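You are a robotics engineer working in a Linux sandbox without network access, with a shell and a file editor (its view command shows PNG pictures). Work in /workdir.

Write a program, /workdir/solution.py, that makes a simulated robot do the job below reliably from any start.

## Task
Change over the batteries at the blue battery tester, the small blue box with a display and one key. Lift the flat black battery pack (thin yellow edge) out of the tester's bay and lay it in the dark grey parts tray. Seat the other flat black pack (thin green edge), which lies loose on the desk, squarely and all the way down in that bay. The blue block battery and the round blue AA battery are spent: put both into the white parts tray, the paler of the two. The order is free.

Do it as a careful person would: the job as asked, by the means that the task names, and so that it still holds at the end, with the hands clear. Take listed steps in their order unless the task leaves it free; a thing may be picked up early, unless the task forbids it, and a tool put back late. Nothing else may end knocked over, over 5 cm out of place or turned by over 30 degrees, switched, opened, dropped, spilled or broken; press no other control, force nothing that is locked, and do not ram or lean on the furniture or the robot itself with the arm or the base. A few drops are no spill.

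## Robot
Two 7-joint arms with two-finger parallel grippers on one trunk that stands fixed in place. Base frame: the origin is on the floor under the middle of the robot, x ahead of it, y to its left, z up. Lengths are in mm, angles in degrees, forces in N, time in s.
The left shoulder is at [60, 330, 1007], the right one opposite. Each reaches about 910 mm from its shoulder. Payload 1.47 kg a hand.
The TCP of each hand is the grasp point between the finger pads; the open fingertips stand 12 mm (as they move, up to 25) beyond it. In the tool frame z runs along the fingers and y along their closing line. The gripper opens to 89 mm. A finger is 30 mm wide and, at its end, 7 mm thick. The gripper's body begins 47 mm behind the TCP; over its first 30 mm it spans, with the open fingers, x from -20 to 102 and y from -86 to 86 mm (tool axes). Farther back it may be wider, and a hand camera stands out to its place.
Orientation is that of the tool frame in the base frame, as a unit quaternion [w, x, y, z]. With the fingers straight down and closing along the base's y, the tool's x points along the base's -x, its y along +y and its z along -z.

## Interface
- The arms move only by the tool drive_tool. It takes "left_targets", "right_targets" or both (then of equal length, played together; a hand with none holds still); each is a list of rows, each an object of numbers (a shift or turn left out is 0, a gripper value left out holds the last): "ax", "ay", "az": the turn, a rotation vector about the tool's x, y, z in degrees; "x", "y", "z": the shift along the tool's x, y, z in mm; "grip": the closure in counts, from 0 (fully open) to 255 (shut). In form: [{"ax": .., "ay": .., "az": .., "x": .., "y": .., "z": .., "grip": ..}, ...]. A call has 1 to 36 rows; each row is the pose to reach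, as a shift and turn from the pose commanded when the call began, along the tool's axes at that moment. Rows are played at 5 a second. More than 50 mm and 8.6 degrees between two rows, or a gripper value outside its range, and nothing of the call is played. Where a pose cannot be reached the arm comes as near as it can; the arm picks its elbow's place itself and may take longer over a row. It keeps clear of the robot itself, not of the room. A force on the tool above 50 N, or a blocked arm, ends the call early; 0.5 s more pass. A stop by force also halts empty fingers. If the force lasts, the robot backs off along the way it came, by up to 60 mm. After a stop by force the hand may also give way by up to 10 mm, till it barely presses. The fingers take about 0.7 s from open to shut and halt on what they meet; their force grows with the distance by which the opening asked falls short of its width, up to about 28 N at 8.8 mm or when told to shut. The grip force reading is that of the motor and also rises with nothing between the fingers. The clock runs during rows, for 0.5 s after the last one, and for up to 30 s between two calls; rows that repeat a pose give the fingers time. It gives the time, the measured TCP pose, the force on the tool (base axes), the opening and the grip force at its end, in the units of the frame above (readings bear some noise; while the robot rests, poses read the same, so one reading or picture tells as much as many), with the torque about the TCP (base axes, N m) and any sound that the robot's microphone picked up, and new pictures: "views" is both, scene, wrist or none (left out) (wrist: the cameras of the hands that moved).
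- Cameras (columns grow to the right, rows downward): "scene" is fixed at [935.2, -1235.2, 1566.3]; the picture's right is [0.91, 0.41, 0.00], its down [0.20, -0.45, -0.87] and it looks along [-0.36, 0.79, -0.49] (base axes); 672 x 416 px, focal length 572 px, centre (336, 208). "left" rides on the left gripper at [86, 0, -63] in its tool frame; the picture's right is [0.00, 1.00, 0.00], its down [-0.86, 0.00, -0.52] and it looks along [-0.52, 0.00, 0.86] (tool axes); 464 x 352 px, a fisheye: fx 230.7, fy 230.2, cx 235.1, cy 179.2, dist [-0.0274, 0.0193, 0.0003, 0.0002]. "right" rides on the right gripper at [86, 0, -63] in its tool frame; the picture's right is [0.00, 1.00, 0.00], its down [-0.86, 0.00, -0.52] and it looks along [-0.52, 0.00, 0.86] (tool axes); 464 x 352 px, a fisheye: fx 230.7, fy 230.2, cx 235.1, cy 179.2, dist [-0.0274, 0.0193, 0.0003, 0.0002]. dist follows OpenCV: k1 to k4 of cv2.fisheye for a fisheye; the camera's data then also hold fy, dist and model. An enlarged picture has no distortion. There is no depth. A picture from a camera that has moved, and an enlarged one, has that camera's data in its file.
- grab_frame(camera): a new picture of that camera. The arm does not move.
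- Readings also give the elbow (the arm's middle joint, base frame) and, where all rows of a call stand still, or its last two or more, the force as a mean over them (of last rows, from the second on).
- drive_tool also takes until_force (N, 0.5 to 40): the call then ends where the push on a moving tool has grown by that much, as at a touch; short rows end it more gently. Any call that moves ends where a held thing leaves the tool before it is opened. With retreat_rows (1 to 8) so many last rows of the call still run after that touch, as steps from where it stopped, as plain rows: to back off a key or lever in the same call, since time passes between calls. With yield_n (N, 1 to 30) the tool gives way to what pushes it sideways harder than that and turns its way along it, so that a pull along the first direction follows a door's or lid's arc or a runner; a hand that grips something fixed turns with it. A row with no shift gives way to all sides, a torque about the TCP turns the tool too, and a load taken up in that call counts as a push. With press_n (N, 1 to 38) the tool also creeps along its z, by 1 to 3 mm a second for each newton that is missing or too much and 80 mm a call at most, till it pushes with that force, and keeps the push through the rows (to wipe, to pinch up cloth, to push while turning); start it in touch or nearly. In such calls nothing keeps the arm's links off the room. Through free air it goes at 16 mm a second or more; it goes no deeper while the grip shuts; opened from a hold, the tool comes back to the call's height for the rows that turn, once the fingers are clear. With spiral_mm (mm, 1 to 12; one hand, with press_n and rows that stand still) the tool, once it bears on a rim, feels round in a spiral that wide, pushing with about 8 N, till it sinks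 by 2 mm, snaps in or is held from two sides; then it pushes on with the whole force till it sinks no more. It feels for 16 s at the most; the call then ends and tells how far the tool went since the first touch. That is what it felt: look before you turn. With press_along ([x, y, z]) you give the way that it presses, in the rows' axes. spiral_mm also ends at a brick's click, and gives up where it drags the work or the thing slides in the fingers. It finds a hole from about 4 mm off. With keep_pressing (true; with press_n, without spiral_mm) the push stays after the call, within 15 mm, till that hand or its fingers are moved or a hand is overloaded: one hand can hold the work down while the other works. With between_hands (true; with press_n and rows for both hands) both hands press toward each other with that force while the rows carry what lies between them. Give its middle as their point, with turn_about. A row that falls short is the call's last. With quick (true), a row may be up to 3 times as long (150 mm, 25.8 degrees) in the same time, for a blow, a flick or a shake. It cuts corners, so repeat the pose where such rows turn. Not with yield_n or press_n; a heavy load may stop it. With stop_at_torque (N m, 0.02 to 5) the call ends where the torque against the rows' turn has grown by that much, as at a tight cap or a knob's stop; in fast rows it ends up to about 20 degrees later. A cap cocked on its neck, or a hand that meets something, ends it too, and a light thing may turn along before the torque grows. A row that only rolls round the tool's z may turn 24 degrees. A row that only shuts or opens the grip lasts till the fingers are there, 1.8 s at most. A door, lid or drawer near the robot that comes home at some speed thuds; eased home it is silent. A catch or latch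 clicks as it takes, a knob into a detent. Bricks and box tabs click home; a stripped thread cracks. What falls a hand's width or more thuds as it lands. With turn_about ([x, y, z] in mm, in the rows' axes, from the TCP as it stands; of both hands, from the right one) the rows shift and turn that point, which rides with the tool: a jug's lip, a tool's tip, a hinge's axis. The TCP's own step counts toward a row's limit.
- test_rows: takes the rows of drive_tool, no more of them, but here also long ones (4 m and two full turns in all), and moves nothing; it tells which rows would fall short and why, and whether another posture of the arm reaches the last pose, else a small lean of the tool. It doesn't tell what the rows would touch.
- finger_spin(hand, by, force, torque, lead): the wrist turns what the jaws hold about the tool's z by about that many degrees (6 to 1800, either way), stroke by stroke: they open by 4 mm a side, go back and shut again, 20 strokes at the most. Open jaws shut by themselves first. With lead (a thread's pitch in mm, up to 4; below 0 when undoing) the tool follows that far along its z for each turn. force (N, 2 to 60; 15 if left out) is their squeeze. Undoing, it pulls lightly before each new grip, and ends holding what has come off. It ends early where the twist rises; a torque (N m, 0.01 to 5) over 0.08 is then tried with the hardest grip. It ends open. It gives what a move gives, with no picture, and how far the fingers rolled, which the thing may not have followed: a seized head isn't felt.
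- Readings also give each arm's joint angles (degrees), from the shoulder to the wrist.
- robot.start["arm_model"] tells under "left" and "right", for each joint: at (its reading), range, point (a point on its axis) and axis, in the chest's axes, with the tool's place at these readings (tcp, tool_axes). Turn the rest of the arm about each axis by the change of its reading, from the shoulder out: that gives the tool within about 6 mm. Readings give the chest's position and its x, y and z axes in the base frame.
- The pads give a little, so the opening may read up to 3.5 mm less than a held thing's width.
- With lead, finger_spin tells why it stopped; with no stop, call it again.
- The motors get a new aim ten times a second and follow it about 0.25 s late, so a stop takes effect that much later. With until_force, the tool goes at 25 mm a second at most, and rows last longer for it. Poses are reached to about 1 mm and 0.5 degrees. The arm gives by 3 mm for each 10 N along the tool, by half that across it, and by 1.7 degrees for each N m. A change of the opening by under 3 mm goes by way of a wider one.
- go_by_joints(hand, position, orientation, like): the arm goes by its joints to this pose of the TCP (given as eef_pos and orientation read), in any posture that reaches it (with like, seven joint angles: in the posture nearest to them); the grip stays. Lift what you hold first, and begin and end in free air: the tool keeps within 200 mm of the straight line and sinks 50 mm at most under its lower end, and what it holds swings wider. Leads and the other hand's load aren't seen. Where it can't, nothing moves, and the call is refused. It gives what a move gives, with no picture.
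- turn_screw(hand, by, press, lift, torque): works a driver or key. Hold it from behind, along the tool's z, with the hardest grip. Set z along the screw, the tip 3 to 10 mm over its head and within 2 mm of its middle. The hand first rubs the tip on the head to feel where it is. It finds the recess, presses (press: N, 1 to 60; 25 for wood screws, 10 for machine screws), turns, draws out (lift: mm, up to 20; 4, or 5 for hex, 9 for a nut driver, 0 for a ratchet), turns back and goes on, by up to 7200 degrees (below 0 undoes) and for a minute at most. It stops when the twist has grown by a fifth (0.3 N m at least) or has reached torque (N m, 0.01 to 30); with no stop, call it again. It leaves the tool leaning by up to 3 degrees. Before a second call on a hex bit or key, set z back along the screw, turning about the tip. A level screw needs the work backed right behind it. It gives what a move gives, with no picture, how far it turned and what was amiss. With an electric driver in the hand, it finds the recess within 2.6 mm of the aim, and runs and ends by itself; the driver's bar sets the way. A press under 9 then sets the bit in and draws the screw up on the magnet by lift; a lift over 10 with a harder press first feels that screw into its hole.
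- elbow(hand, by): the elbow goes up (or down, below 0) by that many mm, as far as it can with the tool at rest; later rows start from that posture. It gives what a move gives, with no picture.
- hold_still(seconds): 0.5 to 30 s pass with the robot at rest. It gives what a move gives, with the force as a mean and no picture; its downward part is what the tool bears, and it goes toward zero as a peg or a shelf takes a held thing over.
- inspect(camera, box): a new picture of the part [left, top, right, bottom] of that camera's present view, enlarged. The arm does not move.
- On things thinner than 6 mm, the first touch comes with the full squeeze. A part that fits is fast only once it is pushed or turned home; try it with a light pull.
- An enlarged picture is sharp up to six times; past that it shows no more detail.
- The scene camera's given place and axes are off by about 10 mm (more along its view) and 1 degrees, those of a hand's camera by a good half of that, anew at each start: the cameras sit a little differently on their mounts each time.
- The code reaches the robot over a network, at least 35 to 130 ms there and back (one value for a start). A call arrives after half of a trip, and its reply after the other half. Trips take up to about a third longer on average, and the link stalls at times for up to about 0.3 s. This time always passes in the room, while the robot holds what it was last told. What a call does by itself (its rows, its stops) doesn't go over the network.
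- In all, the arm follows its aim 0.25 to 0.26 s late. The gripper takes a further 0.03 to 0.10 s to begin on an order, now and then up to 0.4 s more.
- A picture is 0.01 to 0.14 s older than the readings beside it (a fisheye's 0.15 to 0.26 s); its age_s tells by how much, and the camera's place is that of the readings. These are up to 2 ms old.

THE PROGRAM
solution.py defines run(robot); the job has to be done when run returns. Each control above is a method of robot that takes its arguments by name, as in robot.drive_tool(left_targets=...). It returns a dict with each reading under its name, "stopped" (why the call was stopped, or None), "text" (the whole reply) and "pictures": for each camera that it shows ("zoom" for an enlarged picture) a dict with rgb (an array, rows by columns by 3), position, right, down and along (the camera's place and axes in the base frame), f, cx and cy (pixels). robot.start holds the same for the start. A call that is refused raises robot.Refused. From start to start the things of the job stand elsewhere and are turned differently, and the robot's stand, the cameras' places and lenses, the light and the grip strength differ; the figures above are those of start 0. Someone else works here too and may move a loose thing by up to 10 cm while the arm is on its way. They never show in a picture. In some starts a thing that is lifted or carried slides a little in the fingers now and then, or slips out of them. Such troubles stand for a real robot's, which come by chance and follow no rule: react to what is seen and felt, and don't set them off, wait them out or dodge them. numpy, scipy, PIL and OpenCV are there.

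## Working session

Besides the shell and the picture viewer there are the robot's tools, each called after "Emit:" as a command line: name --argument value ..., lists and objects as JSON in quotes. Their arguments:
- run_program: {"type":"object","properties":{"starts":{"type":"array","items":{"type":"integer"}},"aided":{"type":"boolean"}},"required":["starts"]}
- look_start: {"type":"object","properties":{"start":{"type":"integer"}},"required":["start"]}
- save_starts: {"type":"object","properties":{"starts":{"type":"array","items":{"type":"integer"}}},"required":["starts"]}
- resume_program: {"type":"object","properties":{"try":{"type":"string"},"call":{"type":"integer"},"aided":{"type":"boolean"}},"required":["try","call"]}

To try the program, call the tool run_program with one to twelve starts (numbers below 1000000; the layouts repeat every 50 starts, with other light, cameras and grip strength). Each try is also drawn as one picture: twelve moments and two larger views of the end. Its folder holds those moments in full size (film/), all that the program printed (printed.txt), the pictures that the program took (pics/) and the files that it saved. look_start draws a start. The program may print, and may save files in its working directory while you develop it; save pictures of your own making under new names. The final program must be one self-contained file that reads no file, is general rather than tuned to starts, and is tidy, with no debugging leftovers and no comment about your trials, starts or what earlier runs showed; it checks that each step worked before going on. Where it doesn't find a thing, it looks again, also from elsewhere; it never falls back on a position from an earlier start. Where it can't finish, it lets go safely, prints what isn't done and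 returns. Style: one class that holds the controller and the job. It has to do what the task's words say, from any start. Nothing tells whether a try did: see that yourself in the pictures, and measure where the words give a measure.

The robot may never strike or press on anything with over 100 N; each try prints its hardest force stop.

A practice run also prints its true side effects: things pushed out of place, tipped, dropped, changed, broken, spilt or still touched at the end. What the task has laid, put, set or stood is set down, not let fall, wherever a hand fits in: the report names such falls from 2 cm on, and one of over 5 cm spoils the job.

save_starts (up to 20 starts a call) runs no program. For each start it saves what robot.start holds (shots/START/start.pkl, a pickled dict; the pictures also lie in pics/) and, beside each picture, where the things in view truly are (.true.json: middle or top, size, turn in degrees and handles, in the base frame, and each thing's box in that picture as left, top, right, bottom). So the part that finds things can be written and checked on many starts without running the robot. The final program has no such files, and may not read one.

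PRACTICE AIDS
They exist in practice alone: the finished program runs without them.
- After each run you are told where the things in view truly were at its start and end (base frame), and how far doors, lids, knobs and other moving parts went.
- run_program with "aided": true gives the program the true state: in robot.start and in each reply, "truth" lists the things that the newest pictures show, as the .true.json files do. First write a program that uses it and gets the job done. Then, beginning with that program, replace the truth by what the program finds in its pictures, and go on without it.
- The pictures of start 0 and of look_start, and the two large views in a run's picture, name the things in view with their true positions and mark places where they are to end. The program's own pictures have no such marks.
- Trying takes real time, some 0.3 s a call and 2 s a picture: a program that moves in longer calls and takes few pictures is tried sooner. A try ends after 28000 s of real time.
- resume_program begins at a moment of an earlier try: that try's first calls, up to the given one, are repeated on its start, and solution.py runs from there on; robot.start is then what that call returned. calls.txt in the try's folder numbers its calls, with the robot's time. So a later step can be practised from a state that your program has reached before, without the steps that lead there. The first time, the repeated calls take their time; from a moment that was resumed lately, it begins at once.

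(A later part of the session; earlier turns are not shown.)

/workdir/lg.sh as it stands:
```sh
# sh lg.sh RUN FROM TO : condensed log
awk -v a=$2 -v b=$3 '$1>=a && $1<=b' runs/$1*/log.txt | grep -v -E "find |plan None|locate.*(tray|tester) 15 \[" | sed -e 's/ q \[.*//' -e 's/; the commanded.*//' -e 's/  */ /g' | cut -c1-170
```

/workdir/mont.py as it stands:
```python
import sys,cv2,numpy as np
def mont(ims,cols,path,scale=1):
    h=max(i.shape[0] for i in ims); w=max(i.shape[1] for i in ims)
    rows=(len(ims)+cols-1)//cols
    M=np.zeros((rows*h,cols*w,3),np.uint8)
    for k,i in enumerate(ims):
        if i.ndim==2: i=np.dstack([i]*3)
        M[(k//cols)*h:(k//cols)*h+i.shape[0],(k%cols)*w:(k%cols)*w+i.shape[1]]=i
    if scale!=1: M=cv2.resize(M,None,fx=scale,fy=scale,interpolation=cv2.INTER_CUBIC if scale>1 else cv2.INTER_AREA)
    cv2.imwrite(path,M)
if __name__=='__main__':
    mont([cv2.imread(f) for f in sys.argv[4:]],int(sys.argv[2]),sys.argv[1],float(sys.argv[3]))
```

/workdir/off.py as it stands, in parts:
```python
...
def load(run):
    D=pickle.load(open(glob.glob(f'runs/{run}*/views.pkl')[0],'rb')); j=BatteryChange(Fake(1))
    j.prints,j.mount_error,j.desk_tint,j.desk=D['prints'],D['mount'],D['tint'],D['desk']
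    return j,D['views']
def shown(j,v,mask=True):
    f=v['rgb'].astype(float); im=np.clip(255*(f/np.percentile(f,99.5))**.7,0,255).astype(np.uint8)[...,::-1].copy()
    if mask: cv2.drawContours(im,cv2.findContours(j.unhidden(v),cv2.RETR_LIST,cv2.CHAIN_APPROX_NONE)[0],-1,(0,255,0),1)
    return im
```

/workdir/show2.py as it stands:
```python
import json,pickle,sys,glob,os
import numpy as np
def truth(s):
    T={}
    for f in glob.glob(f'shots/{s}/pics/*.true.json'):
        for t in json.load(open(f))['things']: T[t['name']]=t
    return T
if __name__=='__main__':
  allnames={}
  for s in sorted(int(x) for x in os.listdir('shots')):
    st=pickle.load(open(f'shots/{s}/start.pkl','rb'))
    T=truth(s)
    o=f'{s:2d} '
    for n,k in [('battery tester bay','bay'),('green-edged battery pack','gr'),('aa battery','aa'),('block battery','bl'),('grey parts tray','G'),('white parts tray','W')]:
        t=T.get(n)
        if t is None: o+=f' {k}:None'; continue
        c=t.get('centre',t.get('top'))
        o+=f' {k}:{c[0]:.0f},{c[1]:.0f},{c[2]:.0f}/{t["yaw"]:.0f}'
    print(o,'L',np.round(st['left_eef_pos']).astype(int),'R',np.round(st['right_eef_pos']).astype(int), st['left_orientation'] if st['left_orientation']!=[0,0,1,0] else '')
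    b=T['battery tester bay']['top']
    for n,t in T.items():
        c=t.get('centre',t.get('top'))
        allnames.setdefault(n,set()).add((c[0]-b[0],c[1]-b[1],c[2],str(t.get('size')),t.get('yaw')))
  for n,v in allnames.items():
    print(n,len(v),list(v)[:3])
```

```bash
cd /workdir; sh lg.sh 035 135 520 | grep -v -E "locate.*(tray|block)|is_home" | cut -c1-160 | head -190
```

```text
137 298.6 locate #45 l AA battery 15 [822.5 198.6 764.2] yaw 84.2 tilt 0.0 true [822.0, 199.0, 757.0] yaw 84.0 tilt 168 z [749.0, 766.0] 
138 298.6 locate #46 l AA battery 20 [821.6 198.7 764.2] yaw 85.2 tilt 0.0 true [822.0, 199.0, 757.0] yaw 84.0 tilt 168 z [749.0, 766.0] 
138 298.6 transfer AA battery
138 298.6 detour AA battery
141 303.4 plan left turn -90 lean 21 -> [730.8 199.3 764.2] yaw 20.0 tilt 0.0 
141 303.4 plan left turn 0 lean 0 -> [629.9 376.8 765.2] yaw 43.2 tilt 0.0 
141 303.4 detour left turn -90 lean 21 -> [730.8 199.3 764.2] yaw 20.0 tilt 0.0 [2.5s]
146 308.4 locate #49 l AA battery 15 [821.5 198.4 764.2] yaw 83.8 tilt 0.0 true [822.0, 199.0, 757.0] yaw 84.0 tilt 168 z [749.0, 766.0] 
148 316.1 lower 63.0 touched True F [-0.6, -0.1, 2.3] z 789.0 
158 330.7 locate #52 l AA battery 15 NO 
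158 330.7 locate #52 l AA battery 120 [804.8 196.6 764.2] yaw 83.2 tilt 0.0 true [805.0, 197.0, 757.0] yaw 84.0 tilt 13 z [748.0, 766.0] 
159 330.7 locate #53 l AA battery 20 [804.3 196.2 764.2] yaw 84.5 tilt 0.0 true [805.0, 197.0, 757.0] yaw 84.0 tilt 13 z [748.0, 766.0] 
159 330.7 transfer AA battery
159 330.7 detour AA battery
162 336.1 plan left turn -90 lean 18 -> [722.2 198.1 764.2] yaw 20.0 tilt 0.0 
162 336.1 plan left turn 0 lean 0 -> [629.9 376.9 765.2] yaw 43.3 tilt 0.0 
162 336.1 detour left turn -90 lean 18 -> [722.2 198.1 764.2] yaw 20.0 tilt 0.0 [2.6s]
166 341.6 locate #55 l AA battery 15 [804.6 196.2 764.2] yaw 84.5 tilt 0.0 true [805.0, 197.0, 757.0] yaw 84.0 tilt 13 z [748.0, 766.0] 
166 341.6 pick AA battery
168 347.5 lower 41.4 touched False F [-0.4, 0.1, 0.2] z 775.2 
170 350.2 pick AA battery w 50.0 top 764.2 depth 13.4 F [-0.3, 0.7, 0.6]
172 355.3 carry w 50.0
173 359.0 lower 39.9 touched True F [-0.3, 0.3, 0.8] z 777.3 held [722.4 197.8 764.4] yaw 20.1 tilt 0.3 
184 370.7 locate #58 l AA battery 15 [722.1 197.2 764.2] yaw 20.7 tilt 0.0 true [723.0, 198.0, 757.0] yaw 20.0 tilt 13 z [748.0, 766.0] 
185 370.7 locate #59 l AA battery 20 [722. 197.3 764.2] yaw 20.4 tilt 0.0 true [723.0, 198.0, 757.0] yaw 20.0 tilt 13 z [748.0, 766.0] 
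185 370.7 transfer AA battery
185 370.7 plan left turn 0 lean 0 -> [629.9 376.9 765.2] yaw 43.2 tilt 0.0 [1.5s]
189 376.4 locate #60 l AA battery 15 [718.6 196.1 764.2] yaw 19.8 tilt 0.0 true [723.0, 198.0, 757.0] yaw 20.0 tilt 13 z [748.0, 766.0] 
189 376.4 pick AA battery
191 382.4 lower 41.1 touched True F [-0.2, 0.4, 0.2] z 775.1 
193 385.3 pick AA battery w 14.3 top 764.2 depth 13.0 F [0.3, 0.1, 0.1]
195 390.2 carry w 14.3
198 395.0 lower 40.5 touched True F [0.3, -0.3, -0.2] z 777.4 held [630.5 377.3 765.4] yaw 43.1 tilt 0.3 
206 403.1 locate #63 l AA battery 60 [630. 377.3 764.2] yaw 43.3 tilt 0.0 true [631.0, 378.0, 759.0] yaw 43.0 tilt 13 z [750.0, 767.0] 
209 405.6 locate #64 l AA battery 15 [630.1 376.7 764.2] yaw 43.5 tilt 0.0 true [631.0, 378.0, 759.0] yaw 43.0 tilt 13 z [750.0, 767.0] 
210 405.6 locate #65 l AA battery 20 [629.3 376.7 764.2] yaw 43.0 tilt 0.0 true [631.0, 378.0, 759.0] yaw 43.0 tilt 13 z [750.0, 767.0] 
210 405.6 bring_home yellow pack
218 413.4 locate #68 r tester 60 [819.1 -50.1 767.9] yaw 0.1 tilt 0.0 true [820.0, -50.0, 759.0] yaw -90.0 tilt 0 z [750.0, 768.0] 
218 413.4 locate #68 r yellow pack 15 [831.1 -50. 771. ] yaw -0.0 tilt 0.0 true [832.0, -50.0, 767.0] yaw -90.0 tilt 0 z [764.0, 771.0] 
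219 413.4 locate #69 r yellow pack 20 [831. -50.3 771.1] yaw -0.0 tilt 0.0 true [832.0, -50.0, 767.0] yaw -90.0 tilt 0 z [764.0, 771.0] 
219 413.4 transfer yellow pack
219 413.4 plan right turn 0 lean 33 -> [ 677.6 -400.3 757.9] yaw -66.0 tilt 0.0 
223 418.2 locate #70 r yellow pack 15 [830.5 -50.4 771. ] yaw -0.0 tilt 0.0 true [832.0, -50.0, 767.0] yaw -90.0 tilt 0 z [764.0, 771.0] 
223 418.2 pick yellow pack
225 423.7 lower 41.7 touched True F [-0.6, 0.2, 0.6] z 793.7 
227 426.4 pick yellow pack w 52.3 top 771.0 depth 2.7 F [-0.2, -0.4, 2.1]
229 431.8 carry w 52.3
232 436.7 lower 29.2 touched True F [0.1, 0.0, -0.1] z 782.6 held [ 679.1 -401. 758.6] yaw -65.9 tilt 0.2 
240 445.3 locate #73 r yellow pack 60 [ 678.4 -402.8 758.6] yaw -66.1 tilt 0.0 true [679.0, -403.0, 755.0] yaw -156.0 tilt 0 z [751.0, 758.0] 
241 445.3 locate #74 r yellow pack 15 [ 678.5 -402.6 759. ] yaw -66.0 tilt 0.0 true [679.0, -403.0, 755.0] yaw -156.0 tilt 0 z [751.0, 758.0] 
242 445.3 locate #75 r yellow pack 20 [ 678.3 -402.9 758.8] yaw -66.1 tilt 0.0 true [679.0, -403.0, 755.0] yaw -156.0 tilt 0 z [751.0, 758.0] 
242 445.3 bring_home green pack
246 449.5 locate #77 r tester 20 [819.1 -50.9 768.2] yaw -0.1 tilt 0.0 true [820.0, -51.0, 759.0] yaw -90.0 tilt 0 z [750.0, 768.0] 
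249 453.4 locate #78 r green pack 15 [ 662.9 -240. 757.4] yaw 27.8 tilt 0.0 true [664.0, -240.0, 753.0] yaw -62.0 tilt 0 z [750.0, 757.0] 
250 453.4 locate #79 r green pack 20 [ 662.6 -240.3 756.9] yaw 27.9 tilt 0.0 true [664.0, -240.0, 753.0] yaw -62.0 tilt 0 z [750.0, 757.0] 
250 453.4 transfer green pack
250 453.4 detour green pack
253 456.2 plan right turn 0 lean 0 -> [ 671.3 -240.1 756.9] yaw 80.0 tilt 0.0 
253 456.2 plan right turn 0 lean 0 -> [ 651.3 -240.1 756.9] yaw -80.0 tilt 0.0 
253 456.2 plan right turn 0 lean 33 -> [831.1 -50.9 771.2] yaw -0.1 tilt 0.0 
253 456.2 detour right turn 0 lean 0 -> [ 651.3 -240.1 756.9] yaw -80.0 tilt 0.0 
257 461.6 locate #81 r green pack 15 [ 662.7 -240.7 757.1] yaw 27.9 tilt 0.0 true [664.0, -240.0, 753.0] yaw -62.0 tilt 0 z [750.0, 757.0] 
257 461.6 pick green pack
259 466.9 lower 41.8 touched False F [0.0, 0.1, 0.4] z 772.6 
261 469.6 pick green pack w 53.3 top 757.1 depth 4.1 F [0.4, -0.1, 0.6]
263 475.6 carry w 52.8
264 479.0 lower 30.1 touched True F [0.0, -0.5, -1.0] z 775.1 held [ 651.5 -240.7 756.9] yaw -79.9 tilt 0.1 
272 488.0 locate #83 r tester 20 [818.7 -50.7 768.2] yaw -0.1 tilt 0.0 true [820.0, -51.0, 759.0] yaw -90.0 tilt 0 z [750.0, 768.0] 
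276 494.5 locate #84 l green pack 15 [ 651.2 -242.9 756.6] yaw -80.4 tilt 5.9 true [651.0, -242.0, 753.0] yaw -170.0 tilt 0 z [750.0, 757.0] 
277 494.5 locate #85 l green pack 20 [ 650.8 -242.9 756.4] yaw -80.1 tilt 0.0 true [651.0, -242.0, 753.0] yaw -170.0 tilt 0 z [750.0, 757.0] 
277 494.5 transfer green pack
277 494.5 plan right turn 0 lean 33 -> [830.7 -50.7 771.2] yaw -0.1 tilt 0.0 
282 503.1 locate #86 r green pack 15 [ 650.1 -242. 756.8] yaw -80.1 tilt 0.0 true [651.0, -242.0, 753.0] yaw -170.0 tilt 0 z [750.0, 757.0] 
282 503.1 pick green pack
284 508.6 lower 42.5 touched False F [0.1, -0.4, 0.1] z 777.5 
286 511.3 pick green pack w 52.9 top 756.8 depth 4.2 F [0.0, 0.3, 1.1]
288 515.6 STOP stopped in row 10 (right hand): the held thing left the tool
288 515.6 -> transfer raised RuntimeError('stopped in row 10 (right hand): the held thing left the tool
288 515.6 recover
294 523.3 locate #87 r green pack 15 NO 
295 523.3 locate #88 r tester 20 [819. -50.8 767.8] yaw -0.1 tilt 0.0 true [820.0, -51.0, 759.0] yaw -90.0 tilt 0 z [750.0, 768.0] 
298 526.1 locate #89 r tester 60 [819.1 -50.5 768. ] yaw -0.1 tilt 0.0 true [820.0, -51.0, 759.0] yaw -90.0 tilt 0 z [750.0, 768.0] 
298 526.1 locate #89 r green pack 15 [ 777.1 -120.9 757.2] yaw -69.2 tilt 0.0 true [778.0, -121.0, 753.0] yaw -159.0 tilt 0 z [750.0, 757.0] 
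299 526.1 locate #90 r green pack 20 [ 776.8 -121.2 757.1] yaw -69.1 tilt 0.0 true [778.0, -121.0, 753.0] yaw -159.0 tilt 0 z [750.0, 757.0] 
299 526.1 transfer green pack
299 526.1 detour green pack
302 528.9 plan right turn 90 lean 15 -> [ 728.4 -120.6 756.9] yaw -60.0 tilt 0.0 
302 528.9 plan right turn 0 lean 33 -> [831.1 -50.5 771. ] yaw -0.1 tilt 0.0 
302 528.9 detour right turn 90 lean 15 -> [ 728.4 -120.6 756.9] yaw -60.0 tilt 0.0 
306 533.0 locate #92 r green pack 15 [ 776.8 -121.2 757.1] yaw -69.2 tilt 0.0 true [778.0, -121.0, 753.0] yaw -159.0 tilt 0 z [750.0, 757.0] 
306 533.0 pick green pack
308 536.2 lower 42.9 touched True F [0.8, -0.3, 0.8] z 791.2 
308 536.2 -> pick raised RuntimeError('the fingers met something beside it')
308 536.2 -> transfer raised RuntimeError('the fingers met something beside it')
308 536.2 recover
313 540.7 locate #93 r green pack 15 [ 776.9 -121.3 756.6] yaw -69.0 tilt 0.0 true [778.0, -121.0, 753.0] yaw -159.0 tilt 0 z [750.0, 757.0] 
314 540.7 locate #94 r tester 20 [819. -50.9 768.2] yaw -0.1 tilt 0.0 true [820.0, -50.0, 759.0] yaw -90.0 tilt 0 z [750.0, 768.0] 
317 543.4 locate #95 r tester 60 [819.5 -50.5 768.3] yaw -0.1 tilt 0.0 true [820.0, -50.0, 759.0] yaw -90.0 tilt 0 z [750.0, 768.0] 
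317 543.4 locate #95 r green pack 15 [ 777.2 -121.1 758. ] yaw -69.1 tilt 0.0 true [778.0, -121.0, 753.0] yaw -159.0 tilt 0 z [750.0, 757.0] 
318 543.4 locate #96 r green pack 20 [ 777. -121.4 757.3] yaw -69.1 tilt 0.0 true [778.0, -121.0, 753.0] yaw -159.0 tilt 0 z [750.0, 757.0] 
318 543.4 transfer green pack
318 543.4 detour green pack
321 546.2 plan right turn 90 lean 15 -> [ 728.5 -120.7 756.9] yaw -60.0 tilt 0.0 
321 546.2 plan right turn 0 lean 33 -> [831.5 -50.5 771.3] yaw -0.1 tilt 0.0 
321 546.2 detour right turn 90 lean 15 -> [ 728.5 -120.7 756.9] yaw -60.0 tilt 0.0 
325 550.2 locate #98 r green pack 15 [ 776.8 -121.3 757.3] yaw -69.1 tilt 0.0 true [778.0, -121.0, 753.0] yaw -159.0 tilt 0 z [750.0, 757.0] 
325 550.2 pick green pack
327 554.0 lower 42.0 touched True F [-0.1, 0.5, 0.7] z 790.7 
327 554.0 -> pick raised RuntimeError('the fingers met something beside it')
327 554.0 -> transfer raised RuntimeError('the fingers met something beside it')
327 554.0 recover
332 558.6 locate #99 r green pack 15 [ 777.3 -120.9 757.1] yaw -68.9 tilt 0.0 true [778.0, -121.0, 753.0] yaw -159.0 tilt 0 z [750.0, 757.0] 
333 558.6 locate #100 r tester 20 [819.9 -50.3 768.1] yaw 0.0 tilt 0.0 true [821.0, -50.0, 759.0] yaw -90.0 tilt 0 z [750.0, 768.0] 
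336 561.3 locate #101 r tester 60 [819.6 -49.8 767.9] yaw -0.0 tilt 0.0 true [821.0, -50.0, 759.0] yaw -90.0 tilt 0 z [750.0, 768.0] 
336 561.3 locate #101 r green pack 15 [ 776.7 -120.8 758. ] yaw -69.1 tilt 5.9 true [778.0, -121.0, 753.0] yaw -159.0 tilt 0 z [750.0, 757.0] 
337 561.3 locate #102 r green pack 20 [ 776.4 -121.1 757.2] yaw -69.1 tilt 0.0 true [778.0, -121.0, 753.0] yaw -159.0 tilt 0 z [750.0, 757.0] 
337 561.3 transfer green pack
337 561.3 detour green pack
340 564.1 plan right turn 90 lean 15 -> [ 728.2 -120.6 756.9] yaw -60.0 tilt 0.0 
340 564.1 plan right turn 0 lean 33 -> [831.6 -49.8 770.9] yaw -0.0 tilt 0.0 
340 564.1 detour right turn 90 lean 15 -> [ 728.2 -120.6 756.9] yaw -60.0 tilt 0.0 
344 568.1 locate #104 r green pack 15 [ 776.7 -121.5 757.3] yaw -69.2 tilt 0.0 true [778.0, -121.0, 753.0] yaw -159.0 tilt 0 z [750.0, 757.0] 
344 568.1 pick green pack
346 571.3 lower 41.9 touched True F [0.4, -0.8, 0.7] z 790.9 
346 571.3 -> pick raised RuntimeError('the fingers met something beside it')
346 571.3 -> transfer raised RuntimeError('the fingers met something beside it')
346 571.3 recover
351 575.8 locate #105 r green pack 15 [ 776.5 -121.5 755.6] yaw -68.9 tilt 0.0 true [778.0, -121.0, 753.0] yaw -159.0 tilt 0 z [750.0, 757.0] 
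352 575.8 locate #106 r tester 20 [819.6 -50.2 768.2] yaw 0.0 tilt 0.0 true [821.0, -50.0, 759.0] yaw -90.0 tilt 0 z [750.0, 768.0] 
355 579.2 locate #107 r tester 60 [819.9 -50. 767.9] yaw 0.0 tilt 0.0 true [821.0, -50.0, 759.0] yaw -90.0 tilt 0 z [750.0, 768.0] 
355 579.2 locate #107 r green pack 15 [ 776.9 -121.1 757.2] yaw -69.1 tilt 0.0 true [778.0, -121.0, 753.0] yaw -159.0 tilt 0 z [750.0, 757.0] 
356 579.2 locate #108 r green pack 20 [ 776.7 -121.4 757.3] yaw -69.1 tilt 0.0 true [778.0, -121.0, 753.0] yaw -159.0 tilt 0 z [750.0, 757.0] 
356 579.2 transfer green pack
356 579.2 detour green pack
359 582.0 plan right turn 90 lean 15 -> [ 728.4 -120.7 756.9] yaw -60.0 tilt 0.0 
359 582.0 plan right turn 0 lean 33 -> [831.9 -50. 770.9] yaw 0.0 tilt 0.0 
359 582.0 detour right turn 90 lean 15 -> [ 728.4 -120.7 756.9] yaw -60.0 tilt 0.0 
364 587.0 locate #111 r green pack 15 [ 776.9 -121. 757.4] yaw -69.1 tilt 0.0 true [778.0, -121.0, 753.0] yaw -159.0 tilt 0 z [750.0, 757.0] 
366 593.8 lower 56.8 touched True F [-0.1, 0.1, 1.2] z 784.2 
372 603.7 locate #112 r green pack 15 NO 
373 603.7 locate #113 r tester 20 [819.8 -50.3 767.9] yaw 0.0 tilt 0.0 true [821.0, -50.0, 759.0] yaw -90.0 tilt 0 z [750.0, 768.0] 
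376 606.6 locate #114 r tester 60 [820.2 -49.9 767.9] yaw -0.0 tilt 0.0 true [821.0, -50.0, 759.0] yaw -90.0 tilt 0 z [750.0, 768.0] 
376 606.6 locate #114 r green pack 15 [ 737.1 -121.7 757.1] yaw -69.1 tilt 0.0 true [738.0, -122.0, 753.0] yaw -159.0 tilt 0 z [750.0, 757.0] 
377 606.6 locate #115 r green pack 20 [ 737. -122. 757.2] yaw -69.2 tilt 0.0 true [738.0, -122.0, 753.0] yaw -159.0 tilt 0 z [750.0, 757.0] 
377 606.6 bring_home block battery
382 612.3 locate #117 l AA battery 60 [629.7 377. 764.2] yaw 42.8 tilt 0.0 true [631.0, 378.0, 759.0] yaw 43.0 tilt 13 z [750.0, 767.0] 
385 614.7 locate #118 l AA battery 15 [637.9 383.9 764.2] yaw -136.9 tilt 0.0 true [631.0, 378.0, 759.0] yaw 43.0 tilt 13 z [750.0, 767.0] 
386 614.7 bring_home AA battery
390 617.9 locate #121 l AA battery 60 [637. 384.1 764.2] yaw -136.6 tilt 0.0 true [631.0, 378.0, 759.0] yaw 43.0 tilt 13 z [750.0, 767.0] 
393 620.4 locate #122 l AA battery 15 [629.9 376.7 764.2] yaw 43.1 tilt 0.0 true [631.0, 378.0, 759.0] yaw 43.0 tilt 13 z [750.0, 767.0] 
394 620.4 locate #123 l AA battery 20 [636.5 383.3 764.2] yaw -137.1 tilt 0.0 true [631.0, 378.0, 759.0] yaw 43.0 tilt 13 z [750.0, 767.0] 
394 620.4 bring_home yellow pack
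399 625.5 locate #125 r yellow pack 60 [ 678.2 -402.8 758.5] yaw -66.0 tilt 0.0 true [679.0, -403.0, 755.0] yaw -156.0 tilt 0 z [751.0, 758.0] 
400 625.5 locate #126 r yellow pack 15 [ 678.4 -402.6 758.5] yaw -66.1 tilt 0.0 true [679.0, -403.0, 755.0] yaw -156.0 tilt 0 z [751.0, 758.0] 
401 625.5 locate #127 r yellow pack 20 [ 678.1 -402.8 758.4] yaw -66.1 tilt 0.0 true [679.0, -403.0, 755.0] yaw -156.0 tilt 0 z [751.0, 758.0] 
401 625.5 bring_home green pack
404 628.9 locate #128 r green pack 15 NO 
405 628.9 locate #129 r tester 20 [820. -50.1 768. ] yaw 0.0 tilt 0.0 true [821.0, -50.0, 759.0] yaw -90.0 tilt 0 z [750.0, 768.0] 
408 632.7 locate #130 r tester 60 [820.1 -49.8 767.8] yaw -0.0 tilt 0.0 true [821.0, -50.0, 759.0] yaw -90.0 tilt 0 z [750.0, 768.0] 
408 632.7 locate #130 r green pack 15 [ 737.1 -121.7 756.8] yaw -69.1 tilt 0.0 true [738.0, -122.0, 753.0] yaw -159.0 tilt 0 z [750.0, 757.0] 
409 632.7 locate #131 r green pack 20 [ 736.9 -122. 757.2] yaw -69.1 tilt 0.0 true [738.0, -122.0, 753.0] yaw -159.0 tilt 0 z [750.0, 757.0] 
409 632.7 transfer green pack
409 632.7 detour green pack
412 636.3 plan right turn 0 lean 0 -> [ 708.5 -121. 756.9] yaw 80.0 tilt 0.0 
412 636.3 plan right turn 0 lean 0 -> [ 708.5 -141. 756.9] yaw 80.0 tilt 0.0 
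412 636.3 plan right turn 0 lean 6 -> [ 708.5 -101. 756.9] yaw 80.0 tilt 0.0 
412 636.3 plan right turn 0 lean 0 -> [ 708.5 -161. 756.9] yaw 80.0 tilt 0.0 
412 636.3 plan right turn 0 lean 0 -> [ 688.5 -121. 756.9] yaw -60.0 tilt 0.0 
412 636.3 plan right turn 0 lean 33 -> [832.1 -49.8 770.8] yaw -0.0 tilt 0.0 
412 636.3 detour right turn 0 lean 0 -> [ 688.5 -121. 756.9] yaw -60.0 tilt 0.0 
416 642.1 locate #133 r green pack 15 [ 736.8 -121.4 757. ] yaw -69.1 tilt 0.0 true [738.0, -122.0, 753.0] yaw -159.0 tilt 0 z [750.0, 757.0] 
416 642.1 pick green pack
418 647.5 lower 42.3 touched False F [0.0, 0.6, -0.5] z 772.4 
420 650.2 pick green pack w 52.7 top 757.0 depth 3.9 F [0.6, 0.7, 0.5]
422 653.3 carry w 52.7
423 656.3 lower 30.2 touched True F [1.8, 1.1, 3.8] z 781.9 held [ 690.2 -120.4 763.5] yaw -59.9 tilt 0.5 
423 656.3 -> transfer raised RuntimeError('it is not between the fingers')
423 656.3 recover
431 665.8 locate #135 r tester 20 [820. -50. 768.1] yaw 0.0 tilt 0.0 true [821.0, -50.0, 759.0] yaw -90.0 tilt 0 z [750.0, 768.0] 
434 668.8 locate #136 r green pack 15 [ 709.5 -110.4 757.2] yaw -60.6 tilt 4.2 true [711.0, -110.0, 753.0] yaw -150.0 tilt 0 z [750.0, 757.0] 
435 668.8 locate #137 r green pack 20 [ 709.4 -110.7 757. ] yaw -60.5 tilt 0.0 true [711.0, -110.0, 753.0] yaw -150.0 tilt 0 z [750.0, 757.0] 
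435 668.8 transfer green pack
435 668.8 plan right turn 0 lean 33 -> [832. -50. 771.1] yaw 0.0 tilt 0.0 
439 674.3 locate #138 r green pack 15 [ 709.3 -110.3 756.7] yaw -60.5 tilt 0.0 true [711.0, -110.0, 753.0] yaw -150.0 tilt 0 z [750.0, 757.0] 
439 674.3 pick green pack
441 679.7 lower 42.4 touched False F [0.1, -0.2, -0.5] z 777.2 
443 682.4 pick green pack w 52.6 top 756.7 depth 3.7 F [-0.1, 0.3, 0.3]
445 686.5 STOP stopped in row 9 (right hand): the held thing left the tool
445 686.5 -> transfer raised RuntimeError('stopped in row 9 (right hand): the held thing left the tool
445 686.5 recover
```

```bash
cd /workdir; sh lg.sh 035 445 520 | grep -v -E "locate.*(tray|block|AA|yellow)|is_home" | cut -c1-170; grep -n SOUND runs/035*/log.txt; python3 - <<'EOF'
from show2 import truth
T=truth(46)
for k,t in T.items():
    c=t.get('centre',t.get('top'))
    print(k,c,t.get('size'),t.get('yaw'))
EOF
```

```text
445 686.5 STOP stopped in row 9 (right hand): the held thing left the tool
445 686.5 -> transfer raised RuntimeError('stopped in row 9 (right hand): the held thing left the tool
445 686.5 recover
452 694.7 locate #140 r tester 20 [820.3 -50.3 768.2] yaw 0.1 tilt 0.0 true [821.0, -50.0, 759.0] yaw -90.0 tilt 0 z [750.0, 768.0] 
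452 694.7 locate #140 r green pack 60 [795.6 -52.6 776. ] yaw -11.3 tilt 0.0 true [797.0, -52.0, 772.0] yaw -101.0 tilt 2 z [768.0, 777.0] 
455 697.5 locate #141 r tester 60 [820.4 -50.1 767.7] yaw 0.2 tilt 0.0 true [821.0, -50.0, 759.0] yaw -90.0 tilt 0 z [750.0, 768.0] 
455 697.5 locate #141 r green pack 15 [795.6 -52.4 775.2] yaw -11.3 tilt 0.0 true [797.0, -52.0, 772.0] yaw -101.0 tilt 2 z [768.0, 777.0] 
456 697.5 locate #142 r green pack 20 [795.5 -52.6 775.6] yaw -11.3 tilt 0.0 true [797.0, -52.0, 772.0] yaw -101.0 tilt 2 z [768.0, 777.0] 
456 697.5 transfer green pack
456 697.5 plan right turn 0 lean 33 -> [832.4 -50.1 770.7] yaw 0.2 tilt 0.0 
460 702.0 locate #143 r green pack 15 [795.2 -52.2 775.6] yaw -11.3 tilt 0.0 true [797.0, -52.0, 772.0] yaw -101.0 tilt 2 z [768.0, 777.0] 
460 702.0 pick green pack
462 707.4 lower 42.1 touched False F [-0.6, -0.6, 0.2] z 797.3 
464 710.3 pick green pack w 52.8 top 775.6 depth 3.9 F [-0.3, -0.5, 1.0]
466 712.6 carry w 52.8
466 712.6 seat right
468 713.9 locate #144 r tester 30 [820. -50.1 768.2] yaw 0.2 tilt 0.0 true [821.0, -50.0, 759.0] yaw -90.0 tilt 0 z [750.0, 768.0] 
468 713.9 see_held_pack rel [0.81, 0.88, 12.5] [-1.87, -0.27, 0.02] true [834.0, -49.0, 780.0] yaw -90.0 tilt 2 z [776.0, 785.0] 
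471 716.5 locate #145 r tester 30 [819.9 -50.4 768.2] yaw 0.2 tilt 0.0 true [821.0, -50.0, 759.0] yaw -90.0 tilt 0 z [750.0, 768.0] 
471 716.5 see_held_pack rel [-0.09, 0.26, 7.12] [0.27, 0.01, -0.03] true [833.0, -50.0, 775.0] yaw -90.0 tilt 0 z [771.0, 778.0] 
472 718.9 lower 8.6 touched True F [-0.1, 0.5, 0.5] z 796.0 held [831.8 -50.1 773.3] yaw 0.2 tilt 0.3 
474 720.1 locate #146 r tester 30 [820.1 -50. 768.2] yaw 0.1 tilt 0.0 true [821.0, -50.0, 759.0] yaw -90.0 tilt 0 z [750.0, 768.0] 
474 720.1 see_held_pack rel [-0.27, 0.17, 2.26] [0.17, -0.21, 0.12] true [833.0, -50.0, 770.0] yaw -90.0 tilt 0 z [766.0, 773.0] 
478 728.8 lower 19.8 touched False F [0.9, -0.3, 2.9] z 799.6 
484 734.0 locate #148 r tester 20 [820.3 -50.1 768.1] yaw 0.1 tilt 0.0 true [821.0, -50.0, 759.0] yaw -90.0 tilt 0 z [750.0, 768.0] 
484 734.0 locate #148 r green pack 60 [831.4 -49.9 771.1] yaw 0.1 tilt 0.0 true [832.0, -50.0, 767.0] yaw -90.0 tilt 0 z [764.0, 771.0] 
485 734.0 locate #149 r tester 60 [820.5 -49.7 767.9] yaw 0.1 tilt 0.0 true [821.0, -50.0, 759.0] yaw -90.0 tilt 0 z [750.0, 768.0] 
485 734.0 locate #149 r green pack 15 [831.6 -49.5 770.6] yaw 0.1 tilt 0.0 true [832.0, -50.0, 767.0] yaw -90.0 tilt 0 z [764.0, 771.0] 
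486 734.0 locate #150 r green pack 20 [831.3 -49.9 771.2] yaw 0.1 tilt 0.0 true [832.0, -50.0, 767.0] yaw -90.0 tilt 0 z [764.0, 771.0] 
486 734.0 bring_home block battery
495 742.9 bring_home AA battery
503 747.8 bring_home yellow pack
510 752.3 bring_home green pack
514 756.6 locate #164 r tester 20 [820.2 -50.2 768.1] yaw 0.1 tilt 0.0 true [821.0, -50.0, 759.0] yaw -90.0 tilt 0 z [750.0, 768.0] 
514 756.6 locate #164 r green pack 60 [831.3 -50. 771.1] yaw 0.1 tilt 0.0 true [832.0, -50.0, 767.0] yaw -90.0 tilt 0 z [764.0, 771.0] 
515 756.6 locate #165 r tester 60 [820.4 -49.8 767.6] yaw 0.1 tilt 0.0 true [821.0, -50.0, 759.0] yaw -90.0 tilt 0 z [750.0, 768.0] 
515 756.6 locate #165 r green pack 15 [831.5 -49.6 770.5] yaw 0.1 tilt 0.0 true [832.0, -50.0, 767.0] yaw -90.0 tilt 0 z [764.0, 771.0] 
516 756.6 locate #166 r green pack 20 [831.3 -50.1 771.1] yaw 0.1 tilt 0.0 true [832.0, -50.0, 767.0] yaw -90.0 tilt 0 z [764.0, 771.0] 
516 756.6 recover
516 756.6 recover
517 760.4 end 167 pictures
yellow-edged battery pack [832.0, -50.0, 767.0] [53.0, 35.0, 7.0] -90.0
grey parts tray [679.0, -400.0, 751.0] [100.0, 70.0] -134.0
green-edged battery pack [664.0, -240.0, 753.0] [53.0, 35.0, 7.0] -62.0
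battery tester bay [832.0, -50.0, 764.0] [55.0, 37.0] -90.0
block battery [716.0, 250.0, 759.0] [26.0, 18.0, 48.0] -90.0
white parts tray [646.0, 361.0, 751.0] [100.0, 70.0] -47.0
aa battery [749.0, 139.0, 757.0] [50.0, 14.0, 15.0] 86.0
parts tray [679.0, -400.0, 758.0] [110.0, 80.0, 16.0] -134.0
```

View /workdir/runs/035_start646/film.png

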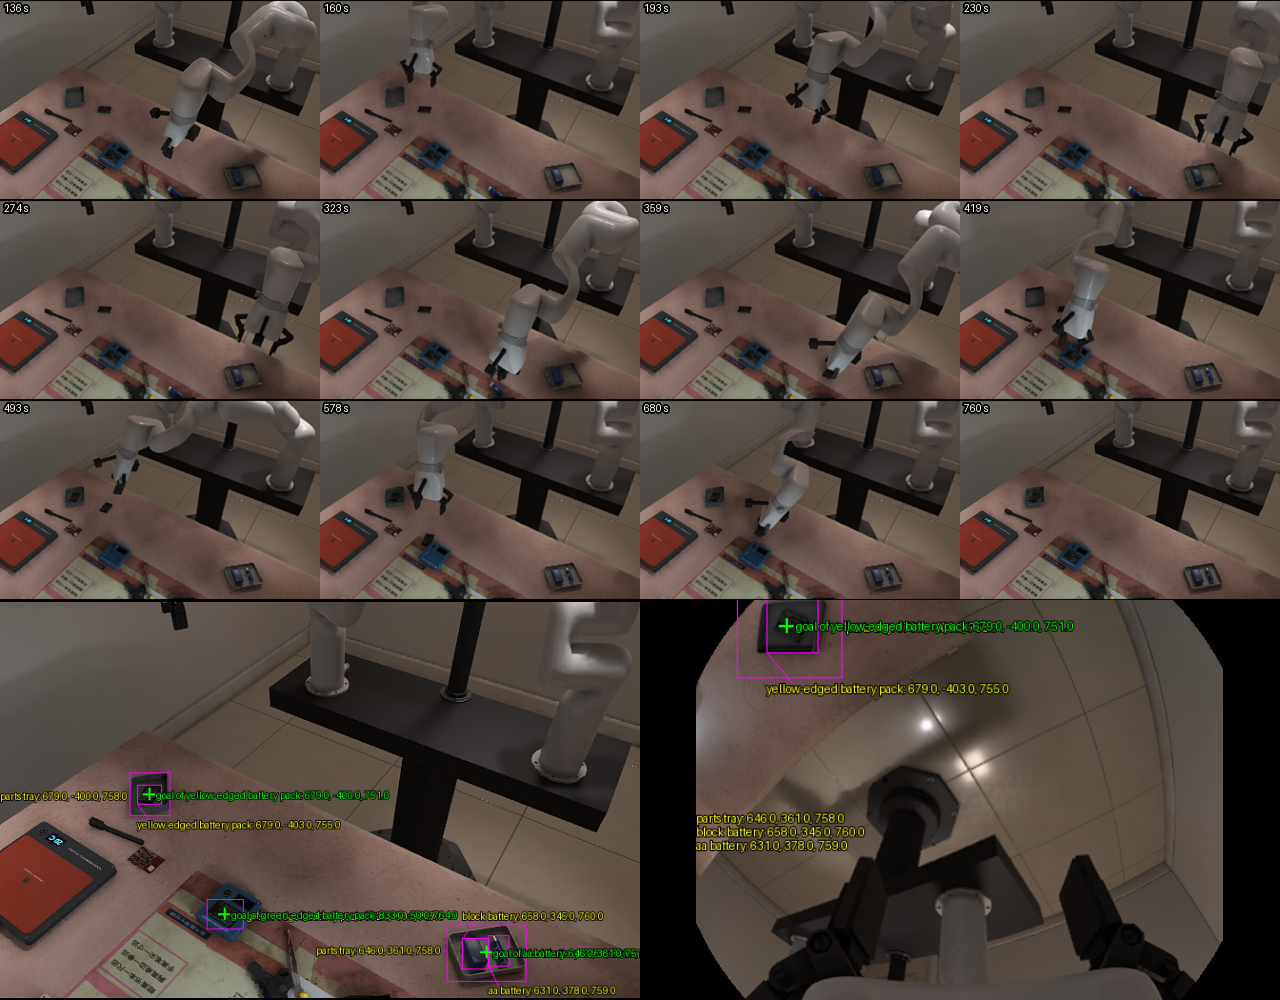

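```bash
cd /workdir; python3 - <<'EOF'
import pickle,glob,json
D=pickle.load(open('runs/035_start646/views.pkl','rb'))
names={}
for i,v in enumerate(D['views']):
    for k,t in v['truth'].items(): names.setdefault(k,[]).append((i,t.get('centre',t.get('top')),t.get('tilt')))
for k,v in names.items(): print(k,v[0],v[-1])
N={}
for f in glob.glob('shots/*/pics/*.true.json'):
    J=json.load(open(f))
    for t in (J if isinstance(J,list) else J.get('things',[])):
        N.setdefault(t['name'],[]).append((f.split('/')[1],t.get('centre',t.get('top')),t.get('size')))
for k,v in N.items(): print(k,len(v),v[0])
EOF
python3 - <<'EOF'
import sys; sys.path.insert(0,'/workdir'); import os; os.chdir('/workdir')
from off import *
j,V=load('035')
ims=[]
for k in (27,29,48,49,52,54,55,57):
    im=cv2.resize(shown(j,V[k],False),(390,390)); cv2.putText(im,str(k),(5,20),0,.7,(0,255,255),2); ims.append(im)
cv2.imwrite('v/a.png',np.vstack([np.hstack(ims[:4]),np.hstack(ims[4:])]))
EOF
```

```text
yellow-edged battery pack (0, [832.0, -50.0, 767.0], 0) (166, [679.0, -403.0, 755.0], 0)
grey parts tray (0, [679.0, -400.0, 751.0], None) (166, [679.0, -400.0, 751.0], None)
green-edged battery pack (0, [664.0, -240.0, 753.0], 0) (166, [832.0, -50.0, 767.0], 0)
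battery tester bay (0, [832.0, -50.0, 764.0], None) (166, [833.0, -50.0, 764.0], None)
block battery (0, [658.0, 345.0, 760.0], 90) (166, [658.0, 345.0, 760.0], 90)
white parts tray (0, [646.0, 361.0, 751.0], None) (166, [646.0, 361.0, 751.0], None)
aa battery (0, [822.0, 199.0, 757.0], 168) (166, [631.0, 378.0, 759.0], 13)
parts tray (0, [646.0, 361.0, 758.0], 0) (166, [646.0, 361.0, 758.0], 0)
test key (0, [795.0, -74.0, 768.0], None) (166, [796.0, -74.0, 768.0], None)
battery tester (0, [820.0, -50.0, 759.0], 0) (166, [821.0, -50.0, 759.0], 0)
red circuit board (0, [815.0, -270.0, 753.0], 0) (166, [815.0, -270.0, 753.0], 0)
antistatic brush (0, [798.0, -374.0, 758.0], 0) (166, [798.0, -374.0, 758.0], 0)
pair of tweezers (0, [832.0, 101.0, 755.0], 0) (166, [832.0, 101.0, 755.0], 0)
tweezer leg (0, [828.0, 88.0, 755.0], None) (166, [828.0, 88.0, 755.0], None)
inner frame (0, [893.0, 107.0, 757.0], 0) (166, [893.0, 107.0, 757.0], 0)
swivel cap (1, [879.0, 149.0, 758.0], None) (166, [879.0, 149.0, 758.0], None)
red screwdriver (1, [931.0, 178.0, 757.0], 1) (166, [931.0, 178.0, 757.0], 1)
heat key (2, [887.0, -484.0, 770.0], None) (166, [887.0, -484.0, 770.0], None)
screen warmer (2, [962.0, -400.0, 761.0], 0) (166, [962.0, -400.0, 761.0], 0)
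thumb stick (8, [826.0, 276.0, 781.0], None) (166, [829.0, 275.0, 781.0], None)
ribbon loop (8, [871.0, 244.0, 776.0], None) (166, [876.0, 246.0, 776.0], None)
flex contact pad (8, [896.0, 221.0, 775.0], None) (166, [903.0, 224.0, 775.0], None)
opened gamepad (8, [866.0, 282.0, 764.0], 6) (166, [868.0, 283.0, 764.0], 6)
key board (9, [906.0, 257.0, 768.0], 6) (166, [910.0, 262.0, 768.0], 6)
tiny spring (9, [869.0, 169.0, 751.0], 0) (166, [873.0, 173.0, 751.0], 60)
ribbon cable (15, [854.0, 254.0, 773.0], None) (166, [858.0, 255.0, 773.0], None)
small button (19, [972.0, 127.0, 753.0], 0) (166, [972.0, 127.0, 753.0], 0)
flex tail (21, [923.0, 273.0, 782.0], None) (166, [925.0, 279.0, 782.0], None)
flex cable (21, [927.0, 249.0, 776.0], None) (166, [932.0, 255.0, 777.0], None)
shoulder bumper (61, [954.0, 315.0, 755.0], 0) (166, [954.0, 315.0, 755.0], 0)
yellow-edged battery pack 150 ('3', [782.0, -100.0, 767.0], [53.0, 35.0, 7.0])
grey parts tray 150 ('3', [513.0, -361.0, 751.0], [100.0, 70.0])
green-edged battery pack 150 ('3', [630.0, -20.0, 753.0], [53.0, 35.0, 7.0])
battery tester bay 150 ('3', [782.0, -100.0, 764.0], [55.0, 37.0])
block battery 150 ('3', [666.0, 200.0, 759.0], [26.0, 18.0, 48.0])
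white parts tray 150 ('3', [528.0, 206.0, 751.0], [100.0, 70.0])
aa battery 150 ('3', [654.0, 68.0, 757.0], [50.0, 14.0, 15.0])
parts tray 285 ('3', [528.0, 206.0, 758.0], [110.0, 80.0, 16.0])
test key 96 ('3', [745.0, -124.0, 768.0], None)
red circuit board 42 ('39', [715.0, -320.0, 753.0], [64.0, 42.0, 6.0])
battery tester 57 ('39', [720.0, -100.0, 759.0], [84.0, 88.0, 18.0])
antistatic brush 33 ('39', [698.0, -424.0, 758.0], [138.0, 14.0, 17.0])
pair of tweezers 72 ('39', [732.0, 51.0, 755.0], [114.0, 3.0, 10.0])
tweezer leg 63 ('39', [728.0, 38.0, 755.0], None)
thumb stick 108 ('23', [776.0, 226.0, 781.0], None)
ribbon cable 33 ('17', [754.0, 154.0, 773.0], None)
ribbon loop 36 ('17', [771.0, 144.0, 776.0], None)
opened gamepad 27 ('17', [766.0, 182.0, 764.0], [147.0, 121.0, 31.0])
flex contact pad 6 ('21', [846.0, 171.0, 775.0], None)
key board 6 ('21', [856.0, 207.0, 768.0], [57.0, 83.0, 3.0])
flex tail 3 ('13', [873.0, 223.0, 782.0], None)
swivel cap 6 ('6', [779.0, 99.0, 758.0], None)
heat key 3 ('0', [787.0, -534.0, 770.0], None)
```

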